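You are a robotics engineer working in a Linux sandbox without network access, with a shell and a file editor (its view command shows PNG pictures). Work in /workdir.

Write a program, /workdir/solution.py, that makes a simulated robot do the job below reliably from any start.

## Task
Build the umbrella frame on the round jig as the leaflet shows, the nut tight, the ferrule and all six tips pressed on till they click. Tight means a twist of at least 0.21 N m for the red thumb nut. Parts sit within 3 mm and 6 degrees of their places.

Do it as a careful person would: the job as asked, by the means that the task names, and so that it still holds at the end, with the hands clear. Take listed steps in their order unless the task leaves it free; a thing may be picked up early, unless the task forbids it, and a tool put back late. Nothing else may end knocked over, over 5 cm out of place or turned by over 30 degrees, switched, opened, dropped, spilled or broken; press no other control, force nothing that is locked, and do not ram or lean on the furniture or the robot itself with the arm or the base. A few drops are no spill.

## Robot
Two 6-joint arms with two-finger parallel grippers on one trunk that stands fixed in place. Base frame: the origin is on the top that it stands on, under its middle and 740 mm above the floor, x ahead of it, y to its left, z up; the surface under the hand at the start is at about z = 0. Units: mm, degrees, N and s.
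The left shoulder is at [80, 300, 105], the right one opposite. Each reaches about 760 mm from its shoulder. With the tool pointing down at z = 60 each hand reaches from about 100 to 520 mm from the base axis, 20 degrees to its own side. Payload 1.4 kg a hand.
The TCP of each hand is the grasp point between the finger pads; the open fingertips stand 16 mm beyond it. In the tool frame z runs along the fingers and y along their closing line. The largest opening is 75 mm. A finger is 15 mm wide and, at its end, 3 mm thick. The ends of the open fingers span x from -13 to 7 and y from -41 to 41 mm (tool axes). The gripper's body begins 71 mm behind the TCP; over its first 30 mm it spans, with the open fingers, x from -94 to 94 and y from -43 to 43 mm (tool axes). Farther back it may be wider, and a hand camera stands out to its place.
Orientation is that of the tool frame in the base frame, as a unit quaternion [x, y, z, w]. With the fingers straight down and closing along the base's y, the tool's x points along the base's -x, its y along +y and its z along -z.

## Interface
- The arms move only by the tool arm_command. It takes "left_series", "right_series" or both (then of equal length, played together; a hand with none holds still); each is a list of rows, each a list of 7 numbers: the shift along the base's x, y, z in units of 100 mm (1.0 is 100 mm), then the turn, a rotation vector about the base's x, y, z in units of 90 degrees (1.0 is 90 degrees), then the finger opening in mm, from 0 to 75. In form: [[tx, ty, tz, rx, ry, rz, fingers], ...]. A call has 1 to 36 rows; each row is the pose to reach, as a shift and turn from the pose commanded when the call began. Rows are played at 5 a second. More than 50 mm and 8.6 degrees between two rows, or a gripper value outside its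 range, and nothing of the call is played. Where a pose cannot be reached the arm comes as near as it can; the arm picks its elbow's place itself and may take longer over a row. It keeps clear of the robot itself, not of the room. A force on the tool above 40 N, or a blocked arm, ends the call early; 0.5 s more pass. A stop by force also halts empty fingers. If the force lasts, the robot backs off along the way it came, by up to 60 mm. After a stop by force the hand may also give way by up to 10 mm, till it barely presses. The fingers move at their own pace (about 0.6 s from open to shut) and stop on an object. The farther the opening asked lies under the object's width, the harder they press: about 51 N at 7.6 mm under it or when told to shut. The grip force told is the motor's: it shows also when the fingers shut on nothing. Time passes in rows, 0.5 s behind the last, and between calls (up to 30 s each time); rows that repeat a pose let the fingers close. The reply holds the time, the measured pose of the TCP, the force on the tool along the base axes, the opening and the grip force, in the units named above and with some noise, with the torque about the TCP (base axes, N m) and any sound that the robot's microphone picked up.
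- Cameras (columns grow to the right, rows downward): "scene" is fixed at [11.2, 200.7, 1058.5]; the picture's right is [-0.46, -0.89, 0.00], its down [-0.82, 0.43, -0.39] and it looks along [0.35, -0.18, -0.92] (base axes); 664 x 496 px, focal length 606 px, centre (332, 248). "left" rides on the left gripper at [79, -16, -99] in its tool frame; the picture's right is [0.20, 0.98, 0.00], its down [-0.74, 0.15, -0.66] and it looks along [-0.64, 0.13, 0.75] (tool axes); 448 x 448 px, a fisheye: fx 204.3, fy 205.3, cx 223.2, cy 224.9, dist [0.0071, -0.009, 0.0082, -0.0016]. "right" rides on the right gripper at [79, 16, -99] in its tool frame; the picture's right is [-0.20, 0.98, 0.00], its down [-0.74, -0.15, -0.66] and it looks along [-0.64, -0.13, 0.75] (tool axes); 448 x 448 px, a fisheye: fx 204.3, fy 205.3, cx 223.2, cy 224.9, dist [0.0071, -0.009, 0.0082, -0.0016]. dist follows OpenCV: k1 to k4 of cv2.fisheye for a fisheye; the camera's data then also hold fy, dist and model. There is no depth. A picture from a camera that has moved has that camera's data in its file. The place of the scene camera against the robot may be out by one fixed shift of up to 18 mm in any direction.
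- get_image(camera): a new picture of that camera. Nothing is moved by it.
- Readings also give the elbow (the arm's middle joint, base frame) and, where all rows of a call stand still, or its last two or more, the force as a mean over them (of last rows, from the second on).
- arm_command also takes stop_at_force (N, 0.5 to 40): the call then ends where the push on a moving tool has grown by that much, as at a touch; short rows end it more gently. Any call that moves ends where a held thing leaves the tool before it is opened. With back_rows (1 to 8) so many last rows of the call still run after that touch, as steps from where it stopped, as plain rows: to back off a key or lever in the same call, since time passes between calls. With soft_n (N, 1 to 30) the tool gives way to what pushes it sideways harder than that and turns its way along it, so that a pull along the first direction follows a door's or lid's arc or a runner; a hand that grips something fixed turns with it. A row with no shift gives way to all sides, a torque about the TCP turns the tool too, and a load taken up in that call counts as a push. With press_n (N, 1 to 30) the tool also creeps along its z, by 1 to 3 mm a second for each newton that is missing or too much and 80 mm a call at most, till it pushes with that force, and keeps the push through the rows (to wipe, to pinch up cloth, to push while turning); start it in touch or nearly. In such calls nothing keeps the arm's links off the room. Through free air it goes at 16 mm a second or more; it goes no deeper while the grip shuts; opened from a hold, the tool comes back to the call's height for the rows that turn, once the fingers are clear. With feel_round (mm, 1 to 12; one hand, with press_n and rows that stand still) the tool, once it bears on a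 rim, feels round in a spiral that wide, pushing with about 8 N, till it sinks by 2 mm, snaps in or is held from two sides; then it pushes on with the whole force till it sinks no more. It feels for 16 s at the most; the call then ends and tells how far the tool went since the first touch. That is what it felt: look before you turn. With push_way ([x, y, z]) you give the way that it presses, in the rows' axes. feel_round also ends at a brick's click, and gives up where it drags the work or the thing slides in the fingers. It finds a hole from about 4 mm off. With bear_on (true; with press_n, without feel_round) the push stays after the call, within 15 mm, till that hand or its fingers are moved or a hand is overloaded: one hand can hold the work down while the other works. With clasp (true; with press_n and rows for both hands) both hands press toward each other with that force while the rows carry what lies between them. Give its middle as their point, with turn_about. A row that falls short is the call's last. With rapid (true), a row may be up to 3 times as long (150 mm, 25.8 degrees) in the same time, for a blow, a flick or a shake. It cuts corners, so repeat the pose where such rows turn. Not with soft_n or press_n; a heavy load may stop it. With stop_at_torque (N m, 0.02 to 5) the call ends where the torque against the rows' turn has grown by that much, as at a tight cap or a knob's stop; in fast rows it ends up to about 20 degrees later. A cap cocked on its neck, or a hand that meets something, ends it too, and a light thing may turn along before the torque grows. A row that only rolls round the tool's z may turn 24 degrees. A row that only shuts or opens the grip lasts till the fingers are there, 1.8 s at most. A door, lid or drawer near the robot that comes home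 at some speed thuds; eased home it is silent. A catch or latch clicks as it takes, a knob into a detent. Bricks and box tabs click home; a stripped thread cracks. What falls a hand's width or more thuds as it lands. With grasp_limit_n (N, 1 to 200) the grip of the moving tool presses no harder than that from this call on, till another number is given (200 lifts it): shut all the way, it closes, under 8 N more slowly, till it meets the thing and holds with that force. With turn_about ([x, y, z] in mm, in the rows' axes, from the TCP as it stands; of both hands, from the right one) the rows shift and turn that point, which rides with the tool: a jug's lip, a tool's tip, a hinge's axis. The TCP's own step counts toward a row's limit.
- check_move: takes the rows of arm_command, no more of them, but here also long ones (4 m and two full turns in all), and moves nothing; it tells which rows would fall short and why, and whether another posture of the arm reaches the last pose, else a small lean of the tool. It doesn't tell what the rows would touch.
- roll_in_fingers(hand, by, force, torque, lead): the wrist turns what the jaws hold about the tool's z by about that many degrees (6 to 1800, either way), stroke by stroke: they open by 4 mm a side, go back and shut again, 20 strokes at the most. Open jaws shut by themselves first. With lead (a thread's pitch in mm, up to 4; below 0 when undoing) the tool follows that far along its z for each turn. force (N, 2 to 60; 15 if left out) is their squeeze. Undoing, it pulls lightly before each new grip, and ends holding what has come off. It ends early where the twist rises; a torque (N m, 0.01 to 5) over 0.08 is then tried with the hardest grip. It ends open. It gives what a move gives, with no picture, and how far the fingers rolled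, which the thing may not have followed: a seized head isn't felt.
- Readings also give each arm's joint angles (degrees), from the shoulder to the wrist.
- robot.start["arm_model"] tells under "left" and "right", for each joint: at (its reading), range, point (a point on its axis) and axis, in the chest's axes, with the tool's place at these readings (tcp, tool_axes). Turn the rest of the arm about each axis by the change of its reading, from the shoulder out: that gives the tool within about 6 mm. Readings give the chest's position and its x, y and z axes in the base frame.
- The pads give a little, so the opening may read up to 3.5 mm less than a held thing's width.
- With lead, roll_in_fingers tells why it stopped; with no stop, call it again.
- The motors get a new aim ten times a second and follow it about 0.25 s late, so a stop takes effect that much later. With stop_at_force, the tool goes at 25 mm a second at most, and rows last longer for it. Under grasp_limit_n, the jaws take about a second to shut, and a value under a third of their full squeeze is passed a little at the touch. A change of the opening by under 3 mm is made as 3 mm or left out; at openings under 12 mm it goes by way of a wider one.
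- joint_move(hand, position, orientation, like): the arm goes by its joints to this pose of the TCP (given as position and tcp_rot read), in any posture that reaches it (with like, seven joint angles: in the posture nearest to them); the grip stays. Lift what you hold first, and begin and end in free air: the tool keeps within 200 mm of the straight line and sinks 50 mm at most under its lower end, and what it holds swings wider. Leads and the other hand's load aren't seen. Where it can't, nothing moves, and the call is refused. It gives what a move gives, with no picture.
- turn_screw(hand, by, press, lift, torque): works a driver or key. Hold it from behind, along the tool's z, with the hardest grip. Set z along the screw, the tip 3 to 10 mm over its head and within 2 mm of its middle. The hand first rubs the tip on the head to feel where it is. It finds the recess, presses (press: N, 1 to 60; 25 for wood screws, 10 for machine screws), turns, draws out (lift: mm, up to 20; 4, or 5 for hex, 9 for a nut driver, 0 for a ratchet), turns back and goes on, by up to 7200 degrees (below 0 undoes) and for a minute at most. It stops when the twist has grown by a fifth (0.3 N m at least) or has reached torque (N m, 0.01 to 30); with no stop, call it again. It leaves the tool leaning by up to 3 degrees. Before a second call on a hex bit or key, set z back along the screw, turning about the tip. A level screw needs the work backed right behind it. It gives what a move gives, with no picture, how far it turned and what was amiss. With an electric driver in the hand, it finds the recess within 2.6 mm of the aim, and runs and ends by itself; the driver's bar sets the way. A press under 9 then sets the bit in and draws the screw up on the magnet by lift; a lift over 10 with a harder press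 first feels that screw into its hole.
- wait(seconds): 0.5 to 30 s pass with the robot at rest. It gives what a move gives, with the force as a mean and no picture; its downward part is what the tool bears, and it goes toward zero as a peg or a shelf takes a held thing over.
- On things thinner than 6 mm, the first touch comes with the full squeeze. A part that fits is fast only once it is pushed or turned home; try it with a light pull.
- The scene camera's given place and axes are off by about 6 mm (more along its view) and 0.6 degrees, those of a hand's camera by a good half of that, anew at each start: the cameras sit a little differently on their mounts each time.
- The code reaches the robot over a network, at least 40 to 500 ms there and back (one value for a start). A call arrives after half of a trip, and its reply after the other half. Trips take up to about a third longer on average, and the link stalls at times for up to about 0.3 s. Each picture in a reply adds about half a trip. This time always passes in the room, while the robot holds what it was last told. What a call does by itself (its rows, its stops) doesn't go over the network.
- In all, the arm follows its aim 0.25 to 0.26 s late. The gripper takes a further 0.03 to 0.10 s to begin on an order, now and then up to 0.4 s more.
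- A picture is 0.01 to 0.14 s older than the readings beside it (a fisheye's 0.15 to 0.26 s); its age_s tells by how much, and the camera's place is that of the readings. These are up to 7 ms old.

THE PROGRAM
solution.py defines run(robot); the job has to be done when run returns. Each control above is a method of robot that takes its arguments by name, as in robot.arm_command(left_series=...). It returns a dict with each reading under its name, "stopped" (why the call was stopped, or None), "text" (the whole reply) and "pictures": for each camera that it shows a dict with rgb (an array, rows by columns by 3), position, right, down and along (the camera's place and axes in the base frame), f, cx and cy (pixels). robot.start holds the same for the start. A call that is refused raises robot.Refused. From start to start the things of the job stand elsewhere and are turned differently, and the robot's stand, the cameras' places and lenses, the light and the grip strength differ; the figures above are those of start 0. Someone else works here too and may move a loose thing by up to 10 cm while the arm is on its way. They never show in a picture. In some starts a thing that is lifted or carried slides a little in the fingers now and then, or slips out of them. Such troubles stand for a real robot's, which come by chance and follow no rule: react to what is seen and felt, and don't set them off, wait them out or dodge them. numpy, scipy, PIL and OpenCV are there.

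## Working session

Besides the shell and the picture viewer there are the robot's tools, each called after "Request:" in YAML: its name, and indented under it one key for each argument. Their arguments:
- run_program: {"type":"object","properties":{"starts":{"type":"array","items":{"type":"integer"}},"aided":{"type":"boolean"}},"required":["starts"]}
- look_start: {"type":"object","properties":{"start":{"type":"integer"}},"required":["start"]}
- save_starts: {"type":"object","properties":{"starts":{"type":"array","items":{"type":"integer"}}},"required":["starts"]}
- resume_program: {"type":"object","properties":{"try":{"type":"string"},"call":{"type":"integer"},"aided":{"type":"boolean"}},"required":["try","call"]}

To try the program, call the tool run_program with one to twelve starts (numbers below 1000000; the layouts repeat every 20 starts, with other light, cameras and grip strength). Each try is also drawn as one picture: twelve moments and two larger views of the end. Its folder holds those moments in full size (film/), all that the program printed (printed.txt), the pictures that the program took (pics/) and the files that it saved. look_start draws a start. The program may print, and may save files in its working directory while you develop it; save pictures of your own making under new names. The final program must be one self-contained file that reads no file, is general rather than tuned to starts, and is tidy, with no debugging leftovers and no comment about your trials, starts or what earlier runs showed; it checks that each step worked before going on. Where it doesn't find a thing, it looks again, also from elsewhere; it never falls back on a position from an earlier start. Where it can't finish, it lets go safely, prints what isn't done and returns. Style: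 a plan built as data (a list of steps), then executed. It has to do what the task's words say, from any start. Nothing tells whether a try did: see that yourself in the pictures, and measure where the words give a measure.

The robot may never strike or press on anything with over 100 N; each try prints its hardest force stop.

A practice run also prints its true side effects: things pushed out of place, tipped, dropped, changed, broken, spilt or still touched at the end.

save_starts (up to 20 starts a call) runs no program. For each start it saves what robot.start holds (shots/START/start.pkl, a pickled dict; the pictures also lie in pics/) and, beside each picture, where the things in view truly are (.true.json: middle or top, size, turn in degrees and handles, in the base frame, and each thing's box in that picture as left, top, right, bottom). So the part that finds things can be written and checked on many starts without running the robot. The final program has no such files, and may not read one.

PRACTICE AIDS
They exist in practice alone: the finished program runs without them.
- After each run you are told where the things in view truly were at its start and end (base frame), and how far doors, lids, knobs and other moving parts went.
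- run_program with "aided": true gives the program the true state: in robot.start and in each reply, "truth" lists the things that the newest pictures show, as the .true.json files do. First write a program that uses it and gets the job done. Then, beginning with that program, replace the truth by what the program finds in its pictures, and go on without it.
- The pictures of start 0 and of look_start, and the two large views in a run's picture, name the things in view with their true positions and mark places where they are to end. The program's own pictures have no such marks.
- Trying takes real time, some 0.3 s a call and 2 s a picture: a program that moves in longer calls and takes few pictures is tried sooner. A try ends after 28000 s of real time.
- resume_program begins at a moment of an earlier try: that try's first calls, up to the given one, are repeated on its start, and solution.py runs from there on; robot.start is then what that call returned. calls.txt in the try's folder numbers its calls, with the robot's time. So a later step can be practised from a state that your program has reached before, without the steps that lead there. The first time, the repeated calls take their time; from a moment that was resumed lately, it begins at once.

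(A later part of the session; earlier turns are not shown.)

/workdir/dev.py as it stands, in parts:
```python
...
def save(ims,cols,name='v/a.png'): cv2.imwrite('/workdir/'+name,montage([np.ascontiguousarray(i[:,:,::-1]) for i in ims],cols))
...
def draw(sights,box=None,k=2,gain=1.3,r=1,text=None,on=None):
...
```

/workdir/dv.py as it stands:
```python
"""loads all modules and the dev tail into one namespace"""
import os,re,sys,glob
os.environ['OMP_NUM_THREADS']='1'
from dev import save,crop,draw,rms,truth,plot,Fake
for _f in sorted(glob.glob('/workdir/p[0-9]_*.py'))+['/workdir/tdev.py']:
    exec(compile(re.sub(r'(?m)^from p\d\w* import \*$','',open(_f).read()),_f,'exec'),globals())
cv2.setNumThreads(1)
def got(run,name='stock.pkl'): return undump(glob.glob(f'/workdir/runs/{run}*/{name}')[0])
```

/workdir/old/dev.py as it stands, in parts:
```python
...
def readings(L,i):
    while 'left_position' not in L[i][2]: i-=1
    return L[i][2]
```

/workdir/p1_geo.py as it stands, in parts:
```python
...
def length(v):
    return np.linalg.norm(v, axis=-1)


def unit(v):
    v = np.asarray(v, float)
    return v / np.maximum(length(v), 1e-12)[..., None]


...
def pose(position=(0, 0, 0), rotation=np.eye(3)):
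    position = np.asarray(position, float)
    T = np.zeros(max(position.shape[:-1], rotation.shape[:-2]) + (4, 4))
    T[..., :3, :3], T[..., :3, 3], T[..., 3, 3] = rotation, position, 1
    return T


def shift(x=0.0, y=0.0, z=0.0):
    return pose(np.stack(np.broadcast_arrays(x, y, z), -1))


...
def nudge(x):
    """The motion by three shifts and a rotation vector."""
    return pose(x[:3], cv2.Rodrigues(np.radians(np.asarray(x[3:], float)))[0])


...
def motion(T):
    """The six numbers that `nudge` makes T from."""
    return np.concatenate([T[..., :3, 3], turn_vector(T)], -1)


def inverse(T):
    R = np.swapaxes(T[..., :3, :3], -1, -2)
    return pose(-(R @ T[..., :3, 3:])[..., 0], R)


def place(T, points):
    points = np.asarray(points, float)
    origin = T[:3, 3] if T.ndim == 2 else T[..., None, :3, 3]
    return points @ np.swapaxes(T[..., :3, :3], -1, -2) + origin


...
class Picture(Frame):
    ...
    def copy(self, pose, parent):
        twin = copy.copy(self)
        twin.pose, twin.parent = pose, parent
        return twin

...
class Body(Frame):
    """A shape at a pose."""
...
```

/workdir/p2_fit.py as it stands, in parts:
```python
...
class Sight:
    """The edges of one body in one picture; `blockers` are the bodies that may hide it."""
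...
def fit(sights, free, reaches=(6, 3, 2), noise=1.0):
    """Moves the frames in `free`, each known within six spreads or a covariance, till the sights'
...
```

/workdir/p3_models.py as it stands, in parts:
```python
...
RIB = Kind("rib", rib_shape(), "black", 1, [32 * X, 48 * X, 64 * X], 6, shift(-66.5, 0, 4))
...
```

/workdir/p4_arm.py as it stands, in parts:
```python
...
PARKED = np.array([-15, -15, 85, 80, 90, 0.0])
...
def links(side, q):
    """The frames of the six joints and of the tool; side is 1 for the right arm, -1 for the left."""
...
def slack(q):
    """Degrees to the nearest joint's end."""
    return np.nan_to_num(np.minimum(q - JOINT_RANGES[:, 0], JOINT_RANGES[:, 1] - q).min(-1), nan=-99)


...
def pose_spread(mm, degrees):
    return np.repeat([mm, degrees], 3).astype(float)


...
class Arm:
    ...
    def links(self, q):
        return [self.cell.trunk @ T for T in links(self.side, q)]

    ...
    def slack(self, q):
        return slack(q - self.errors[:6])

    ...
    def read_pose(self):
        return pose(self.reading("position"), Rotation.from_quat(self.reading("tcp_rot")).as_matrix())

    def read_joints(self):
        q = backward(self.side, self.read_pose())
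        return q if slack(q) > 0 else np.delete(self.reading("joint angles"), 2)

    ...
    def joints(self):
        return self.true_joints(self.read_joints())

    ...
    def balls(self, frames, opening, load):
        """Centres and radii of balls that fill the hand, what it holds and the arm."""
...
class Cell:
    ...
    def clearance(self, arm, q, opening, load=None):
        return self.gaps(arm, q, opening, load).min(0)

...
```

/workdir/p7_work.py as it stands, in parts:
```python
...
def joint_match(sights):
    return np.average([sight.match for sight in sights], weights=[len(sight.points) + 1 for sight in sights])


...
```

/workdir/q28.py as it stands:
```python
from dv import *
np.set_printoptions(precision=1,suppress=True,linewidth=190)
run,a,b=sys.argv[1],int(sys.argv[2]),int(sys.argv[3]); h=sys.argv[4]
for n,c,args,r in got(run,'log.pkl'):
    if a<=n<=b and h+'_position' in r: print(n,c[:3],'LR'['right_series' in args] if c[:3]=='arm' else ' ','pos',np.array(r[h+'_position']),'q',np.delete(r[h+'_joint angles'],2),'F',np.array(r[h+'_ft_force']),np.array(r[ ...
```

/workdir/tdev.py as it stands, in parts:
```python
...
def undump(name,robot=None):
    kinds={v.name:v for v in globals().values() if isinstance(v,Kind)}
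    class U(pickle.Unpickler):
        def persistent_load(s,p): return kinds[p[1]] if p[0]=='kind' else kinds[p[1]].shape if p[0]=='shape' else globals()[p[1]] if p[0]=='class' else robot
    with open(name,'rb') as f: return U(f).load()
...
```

```bash
cd /workdir; rm -f v/a.png; python3 - <<'E'
from dv import *
from PIL import Image
P={p.call:p for p in got('048_start57','pics.pkl')}
ims=[]
for c in (557,560,563):
    p=P[c]; B=[Body(s,T) for s,T in p.scene]
    S=[Sight(p,b,[*p.robot,*B]) for b in B[:p.n]]
    ims.append(draw(S,(0,0,448,448),1.4,1.3,text=str(c),r=0.8))
    print(c,motion(p.parent.pose).round(1), motion(B[p.n-1].pose).round(1))
save(ims,3)
E
cat p2_fit.py
```

```text
557 [540.2 -81.7 217.3 -90.6  78.7  46.1] [ 348.6 -103.8    1.     0.2   -0.3   28.5]
560 [548.2 -77.8 220.5 -90.5  77.8  46.3] [ 348.9 -104.7    1.     0.1   -0.2   28.7]
563 [551.8 -79.3 221.4 -90.8  78.4  46.2] [ 348.5 -104.2    0.5    0.2   -0.2   28.5]
from p1_geo import *


# ---------------------------------------------------------------- fitting shapes to pictures

class Sight:
    """The edges of one body in one picture; `blockers` are the bodies that may hide it."""

    STEP, GAMMA = 0.5, 1.8

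    def __init__(self, picture, body, blockers=(), weight=1.0):
        self.picture, self.body, self.weight = picture, body, weight
        eye = picture.world()[:3, 3]
        line = body.middle() - eye
        self.blockers = []
        for blocker in blockers:
            off = blocker.middle() - eye
            share = np.clip(off @ line / (line @ line), 0, 1)
            if blocker is not body and length(off - share * line) < blocker.radius + body.radius + 5:
                self.blockers.append(blocker)
        self.frames = set(picture.chain()) ^ set(body.chain())

    def locate(self, changes):
        return inverse(self.picture.world(changes)) @ self.body.world(changes)

    def select(self, changes):
        """Picks the edge samples that should show, with their pixels and the directions across them."""
        T, picture, shape = self.locate(changes), self.picture, self.body.shape
        eye = inverse(T)[:3, 3]
        points, tangents, outward, shows = shape.samples(eye)
        index = np.flatnonzero(shows & picture.inside(picture.pixels(place(T, points))))
        index = index[~shape.hides(eye, points[index])]
        for blocker in self.blockers:
            to_blocker = inverse(blocker.world(changes)) @ self.body.world(changes)
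            index = index[~blocker.shape.hides(place(to_blocker, eye), place(to_blocker, points[index]), 0.6)]
        self.index, self.points = index, points[index]
        self.pixels = picture.pixels(place(T, self.points))
        run = picture.pixels(place(T, self.points + 0.1 * tangents[index])) - self.pixels
        away = picture.pixels(place(T, self.points + 0.1 * outward[index])) - self.pixels
        self.normals = unit(run[:, ::-1] * [1, -1])
        self.normals[(away * self.normals).sum(1) < 0] *= -1
        self.on_outline = outward[index].any(1)
        return len(index)

    def search(self, changes, reach):
        """Finds the three likeliest edges across each sample, within `reach` pixels."""
        if not self.select(changes):
            self.found = self.strength = np.zeros((0, 3))
            return
        steps = np.arange(-reach - 1.5, reach + 1.6, self.STEP)
        line = self.pixels[:, None] + steps[:, None] * self.normals[:, None]
        beside = self.normals[:, None, ::-1] * [1, -1]
        strips = self.picture.read(np.concatenate([line - beside, line, line + beside]), cv2.INTER_CUBIC)
        profile = np.maximum(strips.reshape(3, *line.shape[:2], 3).mean(0), 0)
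        light = profile ** self.GAMMA
        slope = (light[:, 4:] + light[:, 3:-1] - light[:, 1:-3] - light[:, :-4]) / 3
        level = profile[:, 3:-3].mean(2)
        slope = np.sqrt((slope ** 2).sum(2) + 3 * ((slope - slope.mean(2, keepdims=True)) ** 2).sum(2))
        before, here, after = slope[:, :-2], slope[:, 1:-1], slope[:, 2:]
        strength = np.where((here >= before) & (here > after), here, 0)
        strength /= self.GAMMA * (level + 3) ** (self.GAMMA - 1) * (level + 40)
        offset = steps[3:-3] + self.STEP * 0.5 * (before - after) / np.minimum(before - 2 * here + after, -1e-6)
        best = np.argsort(-strength, 1)[:, :3]
        self.found = np.take_along_axis(offset, best, 1)
        strength = np.take_along_axis(strength, best, 1)
        self.strength = np.clip((strength - 0.035) / 0.1, 0, 1) * np.sqrt(strength / (strength[:, :1] + 1e-9))

    def offsets(self, changes):
        moved = self.picture.pixels(place(self.locate(changes), self.points)) - self.pixels
        return (moved * self.normals).sum(1)

    def information(self):
        """How sharply the edges that should show pin the body down, along its own axes."""
        self.select({})
        slopes = np.array([self.offsets({self.body: pose(0.1 * axis)}) for axis in (X, Y, Z)]) / 0.1
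        return slopes @ slopes.T

    def misses(self, offsets, scale):
        """Distance of each sample from its likeliest edge, and the trust in that edge."""
        miss = offsets[:, None] - self.found
        trust = self.strength / (1 + (miss / scale) ** 2) ** 2
        best = trust.argmax(1)[:, None]
        self.miss = np.take_along_axis(miss, best, 1)[:, 0]
        self.trust = np.take_along_axis(trust, best, 1)[:, 0]
        return self.miss, self.trust * self.weight

    @property
    def match(self):
        """The share of the expected edges that were found in place; the outline counts most."""
        weights = np.where(self.on_outline, 1.0, 0.3)
        return float(weights[self.trust > 0.12].sum() / max(weights.sum(), 8))


def fit(sights, free, reaches=(6, 3, 2), noise=1.0):
    """Moves the frames in `free`, each known within six spreads or a covariance, till the sights'
    edges lie on those of the pictures. Returns the frames' new covariances."""
    frames = list(free)
    blocks = [slice(6 * i, 6 * i + 6) for i in range(len(frames))]
    prior = np.zeros((6 * len(frames),) * 2)
    for frame, block in zip(frames, blocks):
        spread = np.asarray(free[frame], float)
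        prior[block, block] = np.linalg.inv(spread) if spread.ndim == 2 else np.diag(np.maximum(spread, 1e-3) ** -2)
    x = np.zeros(len(prior))
    changes = {frame: np.eye(4) for frame in frames}
    for reach in reaches:
        slopes, x0 = [], x
        for sight in sights:
            sight.search(changes, reach)
            slopes.append(np.zeros((len(sight.points), len(x))))
            for frame, block in zip(frames, blocks):
                for k in range(6) if frame in sight.frames else ():
                    changed = {**changes, frame: nudge(x[block] + 0.01 * np.eye(6)[k])}
                    slopes[-1][:, block.start + k] = sight.offsets(changed) / 0.01
        for scale in np.geomspace(reach * 0.7, max(reach * 0.25, 0.7), 5):
            hessian, gradient = prior, prior @ x
            for sight, slope in zip(sights, slopes):
                miss, trust = sight.misses(slope @ (x - x0), scale)
                weighted = slope.T * trust / max(noise, scale) ** 2
                hessian, gradient = hessian + weighted @ slope, gradient + weighted @ miss
            x = x - np.linalg.solve(hessian, gradient)
        changes = {frame: nudge(x[block]) for frame, block in zip(frames, blocks)}
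    for sight in sights:
        sight.misses(sight.offsets(changes), 0.8)
    for frame in frames:
        frame.pose = frame.pose @ changes[frame]
    covariance = np.linalg.inv(hessian)
    return {frame: covariance[block, block] for frame, block in zip(frames, blocks)}
```

View /workdir/v/a.png

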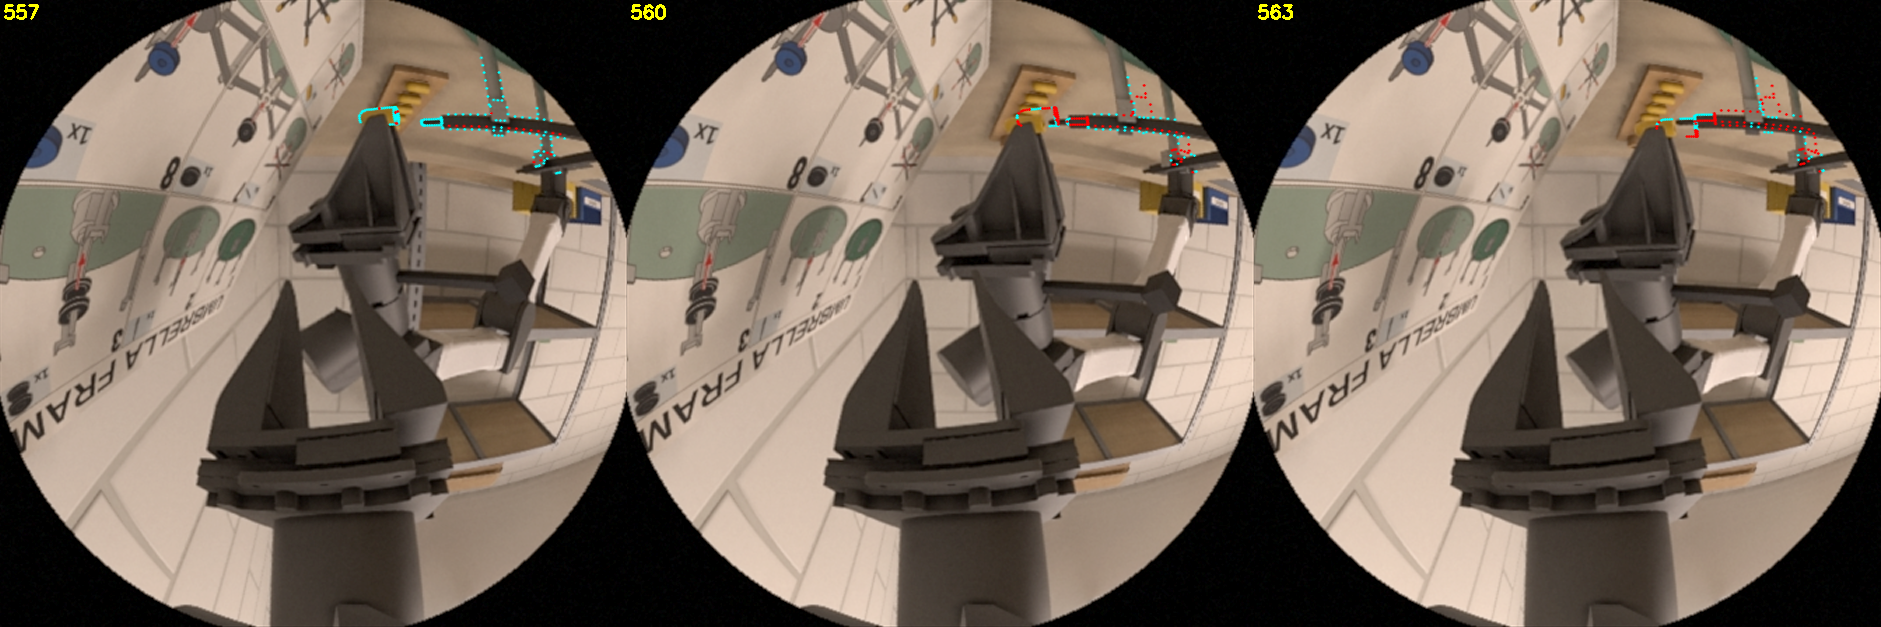

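```bash
cd /workdir; python3 q28.py 048_start55 120 144 left; python3 - <<'E'
from dv import *
np.set_printoptions(precision=1,suppress=True,linewidth=190)
L=got('048_start55','log.pkl')
for n,c,a,r in L:
    if n in (134,135): print(n,r['text'][:900]); print(np.array(a.get('left_series',a.get('right_series')))*[100,100,100,90,90,90,1])
cell=got('048_start55','fail135.pkl')['cell']; arm=cell.left
print(arm.goal,arm.joints(),arm.read_joints(),arm.slack(arm.goal),arm.errors, cell.clearance(arm,np.array([arm.goal,PARKED]),arm.opening))
print(motion(arm.commanded),motion(arm.read_pose()))
E
cat p5_see.py | sed -n 1,140p
```

```text
122 arm R pos [420.4 -10.2 154.7] q [26.9 43.1 47.7 72.  47.8  2.7] F [-0.6  0.2  0.6] [0. 0. 0.]  
123 arm R pos [420.4 -10.2 154.7] q [26.9 43.1 47.7 72.  47.8  2.7] F [-0.7  0.6 -0.4] [0. 0. 0.]  
124 arm R pos [420.4 -10.2 154.6] q [26.9 43.1 47.7 72.  47.8  2.7] F [0.1 0.4 0.8] [ 0.1  0.  -0. ]  
126 arm L pos [291.4 361.  270.6] q [-15.1 -15.4  85.   80.7  89.6   0.2] F [ 0.4 -1.1  0. ] [ 0. -0.  0.]  
127 arm R pos [291.3 361.  270.5] q [-15.1 -15.4  85.   80.7  89.6   0.2] F [1.2 0.4 0.7] [ 0.  -0.1  0.1]  
129 arm R pos [291.3 361.  270.5] q [-15.1 -15.4  85.1  80.7  89.6   0.2] F [ 0.5 -0.2  1. ] [ 0. -0.  0.]  
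130 arm R pos [291.2 361.1 270.4] q [-15.1 -15.5  85.1  80.7  89.6   0.2] F [ 1.2 -1.   0.9] [ 0. -0.  0.]  
131 arm R pos [291.2 361.1 270.4] q [-15.1 -15.5  85.1  80.7  89.6   0.2] F [ 1.7 -0.5  0.2] [ 0. -0.  0.]  
132 arm R pos [291.2 361.1 270.4] q [-15.1 -15.5  85.1  80.7  89.6   0.2] F [ 1.1 -0.5  0.6] [-0.  -0.   0.1]  
133 arm R pos [291.1 361.1 270.3] q [-15.1 -15.5  85.1  80.7  89.6   0.2] F [ 0.1 -0.7  1.4] [ 0. -0. -0.]  
134 arm R pos [291.1 361.1 270.3] q [-15.1 -15.5  85.1  80.7  89.6   0.1] F [ 1.5 -0.5  1. ] [ 0. -0.  0.]  
135 arm L pos [183.2 322.6 367.2] q [-25.2 -45.9  83.8  80.6  77.7  -4.4] F [-0.1 -0.1  2.1] [ 0.   0.1 -0. ]  
136 arm R pos [183.2 322.6 367.2] q [-25.2 -45.9  83.8  80.6  77.7  -4.5] F [-0.3  0.4  0.4] [-0.  0. -0.]  
137 arm R pos [183.3 322.5 367.3] q [-25.1 -45.9  83.8  80.6  77.8  -4.5] F [ 0.1 -0.4  0.2] [-0.  -0.  -0.1]  
138 arm R pos [183.3 322.4 367.3] q [-25.1 -45.9  83.8  80.6  77.8  -4.5] F [-0.4 -0.6 -0.8] [-0.  0. -0.]  
139 arm R pos [183.3 322.4 367.4] q [-25.  -45.9  83.8  80.6  77.8  -4.5] F [0.1 0.  0.3] [-0.  0. -0.]  
140 arm R pos [183.4 322.3 367.5] q [-25.  -45.9  83.8  80.6  77.8  -4.5] F [-0.8 -0.4  0.8] [-0. -0. -0.]  
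141 arm R pos [183.4 322.3 367.5] q [-25.  -45.9  83.8  80.5  77.8  -4.5] F [-0.2  0.5  0.4] [-0.1 -0.  -0. ]  
142 arm R pos [183.4 322.3 367.5] q [-25.  -45.9  83.8  80.5  77.8  -4.5] F [ 0.5 -0.1 -0.5] [ 0.   0.  -0.1]  
143 arm R pos [183.4 322.3 367.6] q [-25.  -45.9  83.8  80.5  77.8  -4.5] F [-0.2 -0.5  0. ] [ 0.  0. -0.]  
144 arm R pos [183.4 322.4 367.6] q [-25.  -45.9  83.8  80.5  77.8  -4.5] F [ 0.2 -0.3  0.8] [0. 0. 0.]  
134 clock: 276.5
left_position: [291.1, 361.1, 270.3]
left_tcp_rot: [-0.128, 0.958, 0.03, 0.254]
left_ft_force: [1.5, -0.5, 1.0]
left_moment: [0.0, -0.02, 0.0]
left_grip_width: 49.7
left_grasp_force: 0.1
left_joint angles: [-15.1, -15.5, 0.0, 85.1, 80.7, 89.6, 0.1]
left_elbow: [11.1, 286.8, 359.1]
right_position: [360.1, -105.4, 192.3]
right_tcp_rot: [-0.505, 0.827, 0.104, 0.223]
right_ft_force: [3.0, 2.8, 2.5]
right_moment: [-0.05, 0.04, -0.08]
right_grip_width: 51.2
right_grasp_force: 56.7
right_joint angles: [30.8, 4.4, 0.0, 86.1, 63.4, 78.1, -29.2]
right_elbow: [95.0, -278.9, 367.9]
right joints allow a turn about the tool's z of: [150.0, -90.0]
chest position: [0.0, 0.0, 105.0]
chest axes: [[1.0, 0.0, 0.0], [0.0, 1.0, 0.0], [0.0, 0.0, 1.0]]
[[   0.8    1.5   29.2    3.6   -1.9   -0.     0. ]
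 [   0.6    1.2   58.4    7.1   -3.7   -0.     0. ]
 [  -0.5   -0.8   87.5   10.7   -5.6   -0.     0. ]
 [  -2.5   -4.7  116.4   14.2   -7.5   -0.     0. ]
 [  -5.5  -10.3  144.9   17.7   -9.3   -0.     0. ]
 [  13.5  -35.4  139.3   12.7   -8.5    3.4    0. ]
 [  30.4  -62.2  134.8    8.2   -7.1    7.     0. ]
 [  45.1  -90.3  131.4    4.4   -5.3   10.8    0. ]
 [  57.3 -119.5  129.1    1.5   -3.2   14.8    0. ]
 [  67.2 -149.8  128.1   -0.4   -0.8   19.     0. ]
 [  74.3 -180.4  128.4   -1.2    1.4   23.3    0. ]
 [  74.3 -180.4  128.4   -1.2    1.4   23.3    0. ]]
135 clock: 280.1
left_position: [183.2, 322.6, 367.2]
left_tcp_rot: [-0.101, 0.85, 0.041, 0.515]
left_ft_force: [-0.1, -0.1, 2.1]
left_moment: [0.01, 0.06, -0.01]
left_grip_width: 49.7
left_grasp_force: 0.0
left_joint angles: [-25.2, -45.9, 0.0, 83.8, 80.6, 77.7, -4.4]
left_elbow: [-93.1, 227.8, 289.1]
left hand out of reach, approached as far as the arm can: row 6 (row 6: joint 4 at its end (1 is at the shoulder); short by 11.0 mm and 2.0 degrees)
right_position: [360.2, -105.1, 192.2]
right_tcp_rot: [-0.506, 0.827, 0.104, 0.223]
right_ft_force: [-0.5, 0.3, -0.5]
right_moment: [0.0, 0.01, -0.05]
right_grip_width: 51.2
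right_grasp_force: 57.0
right_joint angles: [30.9, 4.5, 0.0, 86.1, 63.3, 78.1, -29.3]
right_elbow: [95.0, -278.9, 367.9]
left joints allow a turn about the tool's z of: [0.0, 0.0]
chest position: [0.0, 0.0, 105.0]
chest axes: [[1.0, 0.0, 0.0], [0.0, 1.0, 0.0], [0.0, 0.0, 1.0]]
[[ -21.    -5.8   25.5    1.9   -6.8    0.    50. ]
 [ -44.9  -12.3   48.1    3.7  -13.5    0.    50. ]
 [ -71.2  -19.5   67.6    5.6  -20.3    0.    50. ]
 [ -99.7  -27.3   83.6    7.4  -27.     0.    50. ]
 [-129.8  -35.6   95.9    9.3  -33.8    0.    50. ]
 [ -96.2  -40.3   99.2    5.5  -31.4   -3.3   50. ]
 [ -63.1  -48.8   99.     2.   -28.9   -6.4   50. ]
 [ -31.4  -60.8   95.5   -1.2  -26.3   -9.3   50. ]
 [  -1.6  -75.9   89.2   -4.   -23.6  -12.1   50. ]
 [  26.   -93.8   80.1   -6.6  -20.8  -14.6   50. ]
 [  50.9 -114.    68.7   -8.9  -18.   -17.    50. ]
 [  73.1 -136.    55.1  -11.   -15.1  -19.3   50. ]
 [  92.2 -159.5   39.6  -12.9  -12.3  -21.4   50. ]
 [ 108.3 -184.1   22.5  -14.5   -9.4  -23.4   50. ]
 [ 121.4 -209.4    3.8  -15.9   -6.5  -25.3   50. ]
 [ 131.5 -235.1  -16.2  -17.1   -3.6  -27.1   50. ]
 [ 138.6 -260.9  -37.3  -18.2   -0.7  -28.8   50. ]
 [ 142.8 -286.5  -59.4  -19.     2.2  -30.3   50. ]
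 [ 144.2 -311.7  -82.4  -19.8    5.   -31.8   50. ]
 [ 143.  -336.1 -106.2  -20.3    7.9  -33.2   50. ]
 [ 139.2 -359.7 -130.5  -20.7   10.7  -34.5   50. ]
 [ 133.  -382.1 -155.5  -21.    13.5  -35.7   50. ]
 [ 133.  -382.1 -155.5  -21.    13.5  -35.7   50. ]]
[ 131.1  -28.2   84.  -180.7  122.8  162. ] [-24.9 -45.9  84.5  79.5  78.   -4.4] [-25.2 -45.9  83.8  80.6  77.7  -4.4] -91.11518677178171 [ 0.3 -0.1  0.7 -1.6  0.2  0.1  0.1 -0.   0.5  0.4  0.2  0.1  0.2] [-35.8  20. ]
[183.9 323.8 370.  -13.6 117.    6.3] [183.2 322.6 367.2 -13.9 117.    5.6]
from p4_arm import *


# ---------------------------------------------------------------- finding things

# Lowest and highest brightness, redness and blueness against the table (logarithms), and the softness of these bounds.
COLOURS = {"black": [(-9, -0.22, 0.03), (-0.7, 0.02, 0.35), (0.3, 0.1, 0.12)],
           "blue": [(-9, -9, 0.4), (9, -0.25, 9), (1, 0.15, 0.2)],
           "cream": [(0.4, -0.12, -0.3), (9, 0.04, -0.06), (0.8, 0.1, 0.15)],
           "green": [(-9, -9, -0.15), (9, -0.25, 0.2), (1, 0.12, 0.1)],
           "red": [(-9, 0.55, -0.3), (9, 9, 0.3), (1, 0.25, 0.2)],
           "white": [(0.25, -0.2, 0.1), (9, 0, 0.3), (0.5, 0.1, 0.1)],
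           "wood": [(-1.5, 0.1, -0.45), (0.1, 0.3, -0.13), (0.2, 0.1, 0.12)],
           "yellow": [(-9, -0.1, -9), (9, 0.35, -0.7), (1, 0.15, 0.3)]}


def grid(low, high, step, height=0.0):
    x, y = np.meshgrid(*(np.arange(a, b, step) for a, b in zip(low, high)), indexing="ij")
    return np.stack([x, y, np.full_like(x, height, float)], -1)


def view_quality(picture, points, blockers=()):
    """How well the picture shows these points; zero where it does not."""
    eye = picture.world()[:3, 3]
    far = length(points - eye)
    steep = (eye[2] - points[..., 2]) / far
    seen = picture.inside(picture.project(points), 4) & (steep > 0.3) & (far < 520)
    for body in [*picture.robot, *blockers]:
        seen[seen] = ~body.hides(eye, points[seen], 2.5)
    return seen * (steep * 200 / np.maximum(far, 150)) ** 2


def tinted(picture, colour):
    """For each pixel, how much it has that colour."""
    if picture.tints is None:
        points = grid((0, -560), (700, 560), 14)
        weights = view_quality(picture, points)
        logs = np.log(picture.rgb.astype(np.float32) + 4)
        tints = np.stack([logs.mean(2), logs[..., 0] - logs[..., 1], logs[..., 2] - logs[..., 1]], -1)
        u, v = picture.project(points[weights > 0]).astype(int).T
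        picture.tints = tints - np.median(tints[v, u] if len(u) > 20 else tints.reshape(-1, 3), 0)
    low, high, soft = np.array(COLOURS[colour], np.float32)
    return np.clip(1 - np.maximum(low - picture.tints, picture.tints - high) / soft, 0, 1).prod(2)


def chart(pictures, colour, low, high, step, height, blockers):
    """A map of a colour on a level plane: the sums over the pictures of its share times weight, and of the weight."""
    points, coarse = grid(low, high, step, height), grid(np.add(low, step), np.add(high, step), 3 * step, height)
    total, weights = np.zeros((2,) + points.shape[:2], np.float32)
    for picture in pictures:
        weight = view_quality(picture, coarse, blockers).repeat(3, 0).repeat(3, 1)[:len(points), :points.shape[1]] ** 2
        pixels = np.zeros(points.shape[:2] + (2,), np.float32)
        pixels[weight > 0] = picture.project(points[weight > 0])
        total += weight * cv2.remap(tinted(picture, colour), pixels[..., 0], pixels[..., 1], cv2.INTER_LINEAR)
        weights += weight
    return total, weights


def footprint(shape, T, bore, step):
    """Masks of a shape from above and of the ground around it."""
    half = int(length(place(T, shape.points)[:, :2]).max() / step + 9 / step) + 2
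    cells = grid([-half * step] * 2, [(half + 0.5) * step] * 2, step, -50)
    gaps = np.full(cells.shape[:2], np.inf)
    for points in shape.corners:
        edges = ConvexHull(place(T, points)[:, :2]).equations
        gaps = np.minimum(gaps, (cells[..., :2] @ edges[:, :2].T + edges[:, 2]).max(2))
    hole = length(cells[..., :2]) < bore
    return ((gaps < 0) & ~hole).astype(np.float32), ((gaps > 1.5) & (gaps < 8) | hole).astype(np.float32)


def suspects(kind, rest, pictures, low, high, floor, blockers, yaws=None):
    """Poses at which the colours suggest a thing of this kind, each with its score, the likeliest first."""
    extent = place(rest, kind.shape.points)
    size = np.ptp(extent, axis=0)
    step = 4.0 if size[:2].min() > 55 else 2.0
    height = floor + size[2] * (0.95 if kind.bore else 0.6 if step < 4 else 0.4)
    area = np.subtract(low, size[0] / 2 + 10), np.add(high, size[0] / 2 + 10)
    total, weights = chart(pictures, kind.colour, *area, step, height, blockers)
    upright = abs(rest[2, 2]) > 0.9
    if upright and not kind.fold:
        yaws = [0]
    else:
        yaws = np.arange(*(yaws or (0, 360 / kind.fold if upright else 360)), min(20, 600 / size[0]))
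    scores = []
    for yaw in yaws:
        means = [cv2.filter2D(total, -1, mask, borderType=cv2.BORDER_CONSTANT)
                 / (cv2.filter2D(weights, -1, mask, borderType=cv2.BORDER_CONSTANT) + 0.004 * mask.sum())
                 for mask in footprint(kind.shape, spin(Z, yaw) @ rest, kind.bore, step)]
        scores.append(means[0] - means[1])
    best, score, places = np.argmax(scores, 0), np.max(scores, 0), grid(*area, step, floor)
    likely = (score > 0.15) & ((places[..., :2] >= low) & (places[..., :2] <= high)).all(2)
    best, score, places = best[likely], score[likely], places[likely]
    for body in blockers:
        probes = place(inverse(body.world()), places + 3 * Z)
        score[body.shape.distance(probes, np.zeros(len(probes)), 10) < 1.5] = 0
    while score.any():
        i = score.argmax()
        yield score[i], pose(places[i]) @ spin(Z, yaws[best[i]]) @ rest
        along = abs((places - places[i]) @ spin(Z, yaws[best[i]])[:3, :2])
        score[(along < size[:2] * 0.7 + 4).all(1)] = 0


def fit_on_top(part, picture, blockers, spread=(4, 4, 0.7, 0.3, 0.3, 8)):
    """Fits a thing that rests on a level top to one picture. Returns how well it matches."""
    stance = Frame(pose(part.middle()))
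    part.hang(stance)
    sight = Sight(picture, part, [*picture.robot, *blockers])
    fit([sight], {stance: spread}, (6, 4, 2, 2))
    part.hang(None)
    return sight.match


def best_views(pictures, point, blockers, count):
    quality = np.array([view_quality(picture, point[None], blockers)[0] for picture in pictures])
    return [pictures[i] for i in np.argsort(-quality)[:count] if quality[i] > 0.3 * quality.max()]


def confirm(kind, T, pictures, blockers, either_way=True):
    """The part near pose T that suits the best views, and how well it does."""
    tries = [(0, Part(kind, T))]
    middle = tries[0][1].middle()
    views = best_views(pictures, middle, blockers, 3)
    for turn in (0, 180)[:2 if either_way and not tries[0][1].upright() else 1] if views else ():
        parts = [Part(kind, pose(middle) @ spin(Z, turn) @ pose(-middle) @ T) for _ in views]
        matches = [fit_on_top(part, view, blockers) for part, view in zip(parts, views)]
        tries.append((np.mean(sorted(matches)[-2:]), parts[int(np.argmax(matches * 0.9 ** np.arange(len(views))))]))
    return max(tries, key=lambda entry: entry[0])


def candidates(kind, pictures, blockers, low=(10, -540), high=(700, 540), floor=0.0, yaws=None, count=4):
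    """Parts of that kind in the pictures, each with its match, the likeliest first."""
    found = [(score, *confirm(kind, T, pictures, blockers, yaws is None)) for score, T in
             itertools.islice(suspects(kind, kind.rest, pictures, low, high, floor, blockers, yaws), count)]
    return [entry[1:] for entry in sorted(found, key=lambda entry: -entry[0] * entry[1] ** 2)]


def find_leaflet(jig, pictures):
    tries, shape = [], leaflet_shape()
    for x, y in itertools.product((155, 175, 195), range(-140, 141, 35)):
        leaflet = Body(shape, shift(*jig.pose[:2, 3] + [x, y]))
```

```bash
cd /workdir; ls runs/048_start51/fail* runs/048_start57/fail*; cat > q29.py <<'E'
from dv import *
np.set_printoptions(precision=1,suppress=True,linewidth=190)
for run in sys.argv[1:]:
  for f in sorted(glob.glob(f'runs/{run}/fail*.pkl')):
    st=undump(f); cell=st['cell']; t=cell.readings['text']
    if 'other arm' not in t: continue
    L,R=cell.arms
    out=[]
    for a in (L,R):
        c,r,n=a.balls(a.links(a.goal[None]),a.opening,None); out.append((c[0],r,n))
    d=length(out[0][0][:,None]-out[1][0])-out[0][1][:,None]-out[1][1]
    print(f,L.goal,R.goal,L.hand.pose[:3,3],R.hand.pose[:3,3])
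    for k in np.argsort(d,None)[:4]:
        i,j=np.unravel_index(k,d.shape); print('  %.1f'%d[i,j],i,out[0][1][i],place(inverse(L.hand.pose),out[0][0][i]),j,out[1][1][j],place(inverse(R.hand.pose),out[1][0][j]))
E
python3 q29.py 048_start51 048_start57; grep -l "other arm" runs/04[2-8]*/printed.txt; sed -n 140,400p p5_see.py
```

```text
runs/048_start51/fail139.pkl
runs/048_start57/fail730.pkl
runs/048_start57/fail74.pkl
runs/048_start57/fail830.pkl
runs/048_start57/fail866.pkl
runs/048_start51/fail139.pkl [ 57.2  13.3  81.4  69.1  67.2 -99. ] [ 27.4   0.   90.5  62.5  75.  -25.8] [257.2 -52.1 171.6] [ 346.7 -120.2  193.7]
  43.1 120 36.0 [ -37.3   41.8 -167.9] 7 13.0 [-87.2  32.7 -87.4]
  48.1 120 36.0 [ -37.3   41.8 -167.9] 12 13.0 [-70.8  32.6 -87.2]
  49.5 32 13.0 [ -3.2  36.2 -81.4] 17 13.0 [-54.4  32.5 -87. ]
  50.9 32 13.0 [ -3.2  36.2 -81.4] 22 13.0 [-38.   32.3 -86.9]
runs/048_start57/fail74.pkl [-15. -15.  85.  80.  90.   0.] [ 70.6  46.4  64.2  27.2  52.2 -33.3] [294.8 360.4 276.8] [178.3 274.3  74.8]
  34.6 128 46.0 [262.7   2.2 -28.1] 101 11.48 [-63.9  36.9 -43.5]
  36.6 128 46.0 [262.7   2.2 -28.1] 109 11.957142857142857 [-76.8  37.3 -57.5]
  44.8 128 46.0 [262.7   2.2 -28.1] 93 8.75 [-45.1  34.3 -30.5]
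  45.8 128 46.0 [262.7   2.2 -28.1] 111 11.957142857142857 [-58.9  37.3 -57.5]
runs/048_start51/printed.txt
runs/048_start57/printed.txt
        leaflet = Body(shape, shift(*jig.pose[:2, 3] + [x, y]))
        sights = [Sight(picture, leaflet, [picture.parent, jig]) for picture in pictures]
        fit(sights, {leaflet: (10, 25, 0.01, 0.01, 0.01, 2)}, (12, 7, 4))
        tries.append((np.mean([sight.match for sight in sights]), leaflet))
    return max(tries, key=lambda entry: entry[0])


def find_jig(picture, shape, yaws):
    """The jig as one picture shows it, with the share of its edges that were found."""
    total, weights = chart([picture], "green", (100, -400), (600, 300), 4.0, 9, ())
    radius = length(grid((-136, -136), (137, 137), 4.0))
    score = cv2.filter2D((total / (weights + 1e-9) - 0.4) * (weights > 0), -1,
                         (radius < 118) * 1.0 - (radius > 118) * (radius < 135), borderType=cv2.BORDER_CONSTANT)
    centre = grid((100, -400), (600, 300), 4.0)[np.unravel_index(score.argmax(), score.shape)]
    tries = []
    for yaw in yaws:
        jig = Body(shape, pose(centre) @ spin(Z, yaw))
        sight = Sight(picture, jig, [picture.parent])
        fit([sight], {jig: pose_spread(12, 3)}, (15, 11, 8, 5, 3, 2))
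        tries.append((sight.match, jig))
    return max(tries, key=lambda entry: entry[0])


def viewpoints(arm, target, distance, elevation=75.0, turn=None, lean=0.0):
    """Joint angles that show the target from about that distance and elevation, the best first.
    `turn` is the camera's heading against the arm's, and `lean` tilts the hand sideways."""
    turns, tilts, above, scale = (a.ravel() for a in np.meshgrid(
        np.arange(-110, 111, 10.0), np.arange(-30, 61, 7.5), (8, 18, 28, 38), (0.8, 0.9, 1, 1.15, 1.3, 1.5)))
    tools = spin(Z, heading(target - arm.shoulder) + turns) @ spin(Y, -tilts) @ spin(X, lean) @ spin(Y, 180)
    rays = (tools @ arm.mount @ spin(X, above))[:, :3, 2]
    tools[:, :3, 3] = target - rays * (distance * scale)[:, None] - (tools @ arm.mount)[:, :3, 3]
    q = arm.backward(tools)
    cost = (((np.degrees(np.arcsin(-rays[:, 2])) - elevation) / 15) ** 2 + ((scale - 1) / 0.2) ** 2
            + ((above - 25) / 15) ** 2 + (length(q - arm.goal) / 120 if turn is None else ((turns - turn) / 15) ** 2))
    order = np.flatnonzero(arm.slack(q) > 5)
    return q[order[np.argsort(cost[order])]]


def side_views(arm, target):
    """Joint angles of any kind that show the target from aside, the nearest views first."""
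    turns, tilts, leans, around, off, far = np.random.default_rng(0).uniform(
        (-120, -20, -45, 0, 0, 130), (120, 80, 45, 360, 1, 330), (24000, 6)).T
    tools = spin(Z, heading(target - arm.shoulder) + turns) @ spin(Y, -tilts) @ spin(X, leans) @ spin(Y, 180)
    sight_lines = (arm.mount @ spin(Z, around) @ spin(X, 52 * np.sqrt(off)))[:, :3, 2:3]
    rays = (tools[:, :3, :3] @ sight_lines)[..., 0]
    tools[:, :3, 3] = target - rays * far[:, None] - (tools @ arm.mount)[:, :3, 3]
    q = arm.backward(tools)
    past_fingers = angle_between(sight_lines[..., 0], -arm.mount[:3, 3] * [1, 1, 0.3]) > 45
    order = np.flatnonzero((arm.slack(q) > 5) & (abs(rays[:, 2] + 0.65) < 0.27) & past_fingers)
    return q[order[np.argsort(far[order])]]


def clear_ones(cell, arm, postures, gap=18):
    for batch in np.array_split(postures, len(postures) // 60 + 1)[:50] if len(postures) else ():
        yield from batch[cell.clearance(arm, batch, arm.opening) > gap]


# ---------------------------------------------------------------- calibration

MOUNT_SPREAD = pose_spread(0.4, 0.25)


def find_mount(arm, pictures):
    """Where the camera sits on the hand, from the outlines of the open fingers."""
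    tries = []
    for start in [(0, 0, 0), (0, 5, 0), (0, -5, 0), (4, 0, 3), (-4, 0, -3)]:
        mount, fingers = Frame(shift(*start) @ arm.mount), Body(finger_outlines(75), np.eye(4))
        sights = [Sight(picture.copy(np.eye(4), mount), fingers) for picture in pictures]
        fit(sights, {mount: pose_spread(4, 0.3)}, (10, 6, 3, 2))
        tries.append((np.mean([sight.match for sight in sights]), mount.pose))
    match, mount = max(tries, key=lambda entry: entry[0])
    if match < 0.6:
        raise Setback(f"the {arm.name} camera does not show the fingers")
    return mount


def calibrate(cell, jig, samples):
    """Fits the trunk's lean, the arms' errors and the jig's place to the samples,
    each a picture with the jig's pose in its camera's frame."""
    data = []
    for arm in cell.arms:
        own = [picture for picture in samples if picture.arm is arm]
        if own:
            q = np.array([picture.joints for picture in own])
            data.append((arm, q, error_terms(arm.side, q), inverse(np.array([samples[picture] for picture in own]))))

    def unpack(x):
        return (jig.pose @ shift(x[0], x[1]) @ spin(Z, x[2]), trunk_pose(TRUNK_GUESS + x[3:5] * TRUNK_SPREAD),
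                [(ERROR_GUESS + y[6:] * ERROR_SPREAD, entry[0].seen_mount @ nudge(y[:6] * MOUNT_SPREAD))
                 for y, entry in zip(x[5:].reshape(len(data), -1), data)])

    def residuals(x):
        jig_pose, trunk, arms = unpack(x)
        misses = [motion(inverse(jig_pose @ cameras) @ trunk @ forward(arm.side, q + terms @ errors) @ mount)
                  for (errors, mount), (arm, q, terms, cameras) in zip(arms, data)]
        return np.r_[(np.concatenate(misses) / pose_spread(0.5, 0.12)).ravel(), x[3:] * 0.7]

    start = np.zeros(5 + len(data) * (6 + len(ERROR_GUESS)))
    rough = least_squares(residuals, start, max_nfev=10).x
    result = least_squares(residuals, rough, loss="soft_l1", f_scale=2, max_nfev=20)
    jig.pose, cell.trunk, arms = unpack(result.x)
    for (errors, mount), (arm, *_) in zip(arms, data):
        arm.goal = arm.goal + error_terms(arm.side, arm.goal) @ (errors - arm.errors)
        arm.errors, arm.mount = errors, mount
    for arm in cell.arms:
        arm.sense()
    for picture in cell.pictures:
        arm = picture.arm
        picture.pose, picture.parent.pose = arm.mount, arm.forward(arm.true_joints(picture.joints))
        picture.tints = None
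    return result


def rise(arm):
    """Lifts the hand straight off the things around it, tilting it as far as the arm needs."""
    start = arm.aim()
    for tilt in range(10, 50, 2):
        top = shift(z=200 - start[2, 3]) @ start @ spin(Y, -tilt)
        if arm.slack(arm.backward(top)) > 8:
            return arm.glide(top, mm=20)
    raise Setback(f"the {arm.name} arm cannot rise")


def park(arm):
    """Takes the arm out of the way; the other one goes first if it bars the way."""
    if abs(arm.goal - PARKED).max() > 3:
        try:
            arm.travel(PARKED)
        except Setback:
            arm.cell.other(arm).travel(PARKED)
            arm.travel(PARKED)


def look_at(cell, arm, target, distance, **how):
    """A picture of the target, or None if the arm has no view of it."""
    q = next(clear_ones(cell, arm, viewpoints(arm, np.asarray(target, float), distance, **how)), None)
    if q is not None:
        arm.travel(q)
        cell.pictures.append(arm.picture())
        return cell.pictures[-1]


JIG_VIEWS = [(0, 55, 0, 330), (-60, 55, 0, 290), (-25, 45, 20, 300), (25, 70, -20, 290), (65, 55, 0, 290), (0, 40, 0, 300)]
TABLE_VIEWS = [(130, 100), (250, 380), (480, 380), (560, 230), (300, 170)]


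def survey(cell):
    unknown = Shape().solid(corners((-20, 800), (-800, 800), (0, 45))).solid(corners((180, 520), (-280, 200), (0, 125)))
    unknown.solid(corners((320, 520), (170, 520), (0, 155)))
    unknown.solid(np.r_[corners((460, 800), (-400, 300), (0,)), corners((590, 800), (-400, 300), (320,))])
    unknown = Body(unknown, np.eye(4))
    for arm in cell.arms:
        if arm.aim()[2, 3] < 180:
            rise(arm)
    cell.unseen = [unknown]
    for arm in cell.arms:
        park(arm)
    jig, samples = Body(jig_shape(), shift(350, -40)), {}
    for arm in cell.right, cell.left:
        for turn, elevation, lean, distance in JIG_VIEWS:
            picture = look_at(cell, arm, jig.pose[:3, 3] + 30 * Z, distance, elevation=elevation, turn=turn, lean=lean)
            if picture:
                yaws = heading(jig.pose[:, 0]) + np.array([-4, 0, 4]) if samples else np.arange(0, 60, 5)
                match, seen = find_jig(picture, jig.shape, yaws)
                if not samples:
                    jig.pose = shift(*seen.pose[:2, 3]) @ spin(Z, heading(seen.pose[:, 0]))
                if match > 0.8:
                    samples[picture] = inverse(picture.world()) @ seen.pose
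                    calibrate(cell, jig, samples)
        arm.seen_mount = find_mount(arm, [picture for picture in cell.pictures if picture.arm is arm])
        calibrate(cell, jig, samples)
        for x, y in TABLE_VIEWS:
            look_at(cell, arm, (x, -arm.side * y, 0), 280)
        park(arm)
    return jig, samples


def refine_calibration(cell, jig, samples):
    for picture in cell.pictures:
        seen = Body(jig.shape, jig.pose)
        sight = Sight(picture, seen, [picture.parent])
        if sight.select({}) > 300 and picture.inside(picture.project(jig.pose[:3, 3]), 70):
            fit([sight], {seen: pose_spread(5, 1)}, (6, 4, 2, 2))
            if sight.match > 0.8:
                samples[picture] = inverse(picture.world()) @ seen.pose
    return calibrate(cell, jig, samples)


# ---------------------------------------------------------------- taking stock

SURE = 0.78
SEARCH_SPOTS = [(x, s * y, 0) for y in (130, 400) for x in (200, 400, 580) for s in (1, -1)]


def look(cell, target, distance, **how):
    """A picture of the target, as a list, by the arm that has the better view of it."""
    target = np.asarray(target, float)
    for arm in sorted(cell.arms, key=lambda arm: abs(length(arm.shoulder - target) - 330)):
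        park(cell.other(arm))
        picture = look_at(cell, arm, target, distance, **how)
        if picture:
            return [picture]
    return []


def search(cell, kind, pictures, spots=SEARCH_SPOTS, sure=SURE, **where):
    """Adds a thing of that kind to the known bodies. If the pictures do not show one, the arms look at the spots."""
    for spot in [None, *spots]:
        pictures = pictures if spot is None else look(cell, spot, 270)
        for match, part in candidates(kind, pictures, cell.bodies, **where)[:2]:
            if 0.45 < match < sure:
                closer = look(cell, part.middle(), 140 + part.radius)
                match, part = confirm(kind, part.pose, closer, cell.bodies, "yaws" not in where)
            if match >= sure:
                cell.bodies.append(part)
                return part
    raise Setback(f"the {kind.name} was not found")


STOCK = {SHAFT: 1, RIB: 6, TIP: 6, WASHER: 1, NUT: 1, CROWN: 1, SPACER: 1, COVER: 1, RUNNER: 1, FERRULE: 1}
RACKS = [(RIB_RACK, (-90, 90), RIB, 16, -90), (TIP_RACK, (-180, 0), TIP, 10, 90)]


def missing(cell, kind):
    things = [*cell.bodies, *(arm.load for arm in cell.arms)]
    return STOCK.get(kind, 1) - sum(isinstance(thing, Part) and thing.kind is kind for thing in things)


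def take_stock(cell, pictures, spots=()):
    """Finds the racks and the parts whose places are not known, looking first at the spots if need be."""
    spots = [*spots, *SEARCH_SPOTS]
    for rack_kind, yaws, kind, floor, turn in RACKS:
        if missing(cell, rack_kind):
            search(cell, rack_kind, pictures, spots, sure=0.65, yaws=yaws, count=2)
        rack = cell.loose(rack_kind)[0]
        box, yaw = place(rack.pose, rack.shape.points)[:, :2], heading(rack.pose[:, 0]) + turn
        for closer in False, True:
            if missing(cell, kind):
                views = look(cell, rack.middle(), 220) if closer else pictures
                found = candidates(kind, views, cell.bodies, box.min(0), box.max(0), floor, (yaw - 4, yaw + 9), 7)
                cell.bodies += [part for match, part in found[:missing(cell, kind)] if match > 0.5]
    if missing(cell, SHAFT):
        cell.bodies.append(Part(SHAFT, rack.pose @ shift(z=10)))
    for kind in STOCK:
        for _ in range(missing(cell, kind)):
            search(cell, kind, pictures, spots)


def look_again(cell, spot):
    """Looks over the table around a spot, forgets what is no longer in its place and finds it again."""
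    pictures = [picture for turn in (-40, 40) for picture in look(cell, spot, 260, turn=turn)]
    for part in [body for body in cell.bodies if isinstance(body, Part) and not body.parent]:
        others = [body for body in cell.bodies if body is not part]
        if length(part.middle() - spot) < 60 + part.radius and confirm(part.kind, part.pose, pictures, others, False)[0] < 0.45:
            cell.bodies.remove(part)
    take_stock(cell, pictures, [spot + (x, y, 0) for x, y in ((-70, 0), (0, 70), (0, -70), (70, 0))])
```

```bash
cd /workdir; cat > q30.py <<'E'
from dv import *
np.set_printoptions(precision=2,suppress=True,linewidth=190)
rng=np.random.default_rng(0); cases=[]
for run in ('048_start57','048_start53','048_start60'):
    P=[p for p in got(run,'pics.pkl') if getattr(p,'n',0)>1]
    cases+=[P[i] for i in rng.choice(len(P),22,replace=False)]
def mk(p):
    B=[Body(s,T) for s,T in p.scene]
    work=[b for b in B[1:p.n] if b.shape is not RIB.shape]
    return [Sight(p,b,[*p.robot,*B]) for b in work]
CUBE=shift(*np.array(list(itertools.product((0,-7,7),repeat=3))).T)
STAR=shift(*(8*np.r_[[[0,0,0]],np.eye(3),-np.eye(3)]).T)
CORN=shift(*np.array([(0,0,0),*itertools.product((-5,5),repeat=3)]).T)
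def multi(S,f,starts,reaches,spread):
    T=f.pose; out=[]
    for s in starts:
        f.pose=T@s; fit(S,{f:spread},reaches); out.append((joint_match(S),f.pose))
        if out[-1][0]>0.8: break
    return max(out,key=lambda e:e[0])
strat={'plain':(CUBE[:1],(7,4,2),pose_spread(3,.7)),'wide1':(CUBE[:1],(14,10,7,4,2),pose_spread(6,1)),'cube':(CUBE,(7,4,2),pose_spread(3,.7)),'star':(STAR,(10,7,4,2),pose_spread(5,1)),'corn':(CORN,(10,7,4,2),pose_spread(5,1))}
res={k:[] for k in strat}; tm={k:0 for k in strat}
for p in cases:
    S=mk(p); f=p.parent; T0=f.pose.copy(); fit(S,{f:pose_spread(.1,.01)},(2,)); m0=joint_match(S); n=sum(len(s.points) for s in S)
    if m0<0.7: f.pose=T0; continue
    D=nudge(np.r_[unit(rng.normal(size=3))*rng.uniform(8,14),rng.normal(size=3)*0.6]); at=p.scene[0][1][:3,3]
    for k,(st,re_,sp) in strat.items():
        f.pose=T0@D; t=time.time(); m,T=multi(S,f,st,re_,sp); tm[k]+=time.time()-t
        res[k].append((length(place(T@inverse(T0),at)-at),m,n))
    f.pose=T0
for k,v in res.items():
    v=np.array(v); print(k,len(v),'ok',(v[:,0]<2.5).sum(),'t %.2f'%(tm[k]/len(v)),'bad:',[tuple(x.round(2)) for x in v[v[:,0]>=2.5]][:8])
E
timeout 550 python3 q30.py
```

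```text
plain 59 ok 11 t 0.03 bad: [(np.float64(12.85), np.float64(0.37), np.float64(414.0)), (np.float64(14.55), np.float64(0.34), np.float64(567.0)), (np.float64(15.16), np.float64(0.48), np.float64(99.0)), (np.float64(11.81), np.float64(0.43), np.float64(537.0)), (np.float64(9.3), np.float64(0.45), np.float64(568.0)), (np.float64(15.03), np.float64(0.26), np.float64(414.0)), (np.float64(9.11), np.float64(0.28), np.float64(58.0)), (np.float64(10.53), np.float64(0.42), np.float64(133.0))]
wide1 59 ok 36 t 0.06 bad: [(np.float64(9.29), np.float64(0.41), np.float64(414.0)), (np.float64(3.64), np.float64(0.6), np.float64(567.0)), (np.float64(18.79), np.float64(0.44), np.float64(99.0)), (np.float64(9.28), np.float64(0.45), np.float64(537.0)), (np.float64(3.58), np.float64(0.71), np.float64(414.0)), (np.float64(12.88), np.float64(0.29), np.float64(58.0)), (np.float64(4.51), np.float64(0.92), np.float64(137.0)), (np.float64(12.89), np.float64(0.25), np.float64(122.0))]
cube 59 ok 49 t 0.28 bad: [(np.float64(4.22), np.float64(0.62), np.float64(58.0)), (np.float64(6.37), np.float64(0.84), np.float64(137.0)), (np.float64(3.4), np.float64(0.82), np.float64(122.0)), (np.float64(9.1), np.float64(0.93), np.float64(24.0)), (np.float64(4.93), np.float64(0.82), np.float64(127.0)), (np.float64(4.44), np.float64(0.92), np.float64(23.0)), (np.float64(6.06), np.float64(0.93), np.float64(24.0)), (np.float64(8.9), np.float64(0.89), np.float64(104.0))]
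star 59 ok 49 t 0.13 bad: [(np.float64(8.41), np.float64(0.47), np.float64(537.0)), (np.float64(2.55), np.float64(0.81), np.float64(133.0)), (np.float64(4.67), np.float64(0.94), np.float64(137.0)), (np.float64(2.58), np.float64(0.71), np.float64(134.0)), (np.float64(3.31), np.float64(0.85), np.float64(122.0)), (np.float64(9.06), np.float64(0.82), np.float64(24.0)), (np.float64(4.6), np.float64(0.53), np.float64(502.0)), (np.float64(7.19), np.float64(0.54), np.float64(363.0))]
corn 59 ok 46 t 0.16 bad: [(np.float64(15.41), np.float64(0.48), np.float64(414.0)), (np.float64(2.78), np.float64(0.78), np.float64(414.0)), (np.float64(2.55), np.float64(0.81), np.float64(133.0)), (np.float64(4.67), np.float64(0.94), np.float64(137.0)), (np.float64(8.83), np.float64(0.41), np.float64(122.0)), (np.float64(5.21), np.float64(0.56), np.float64(144.0)), (np.float64(9.06), np.float64(0.82), np.float64(24.0)), (np.float64(4.06), np.float64(0.8), np.float64(105.0))]
```

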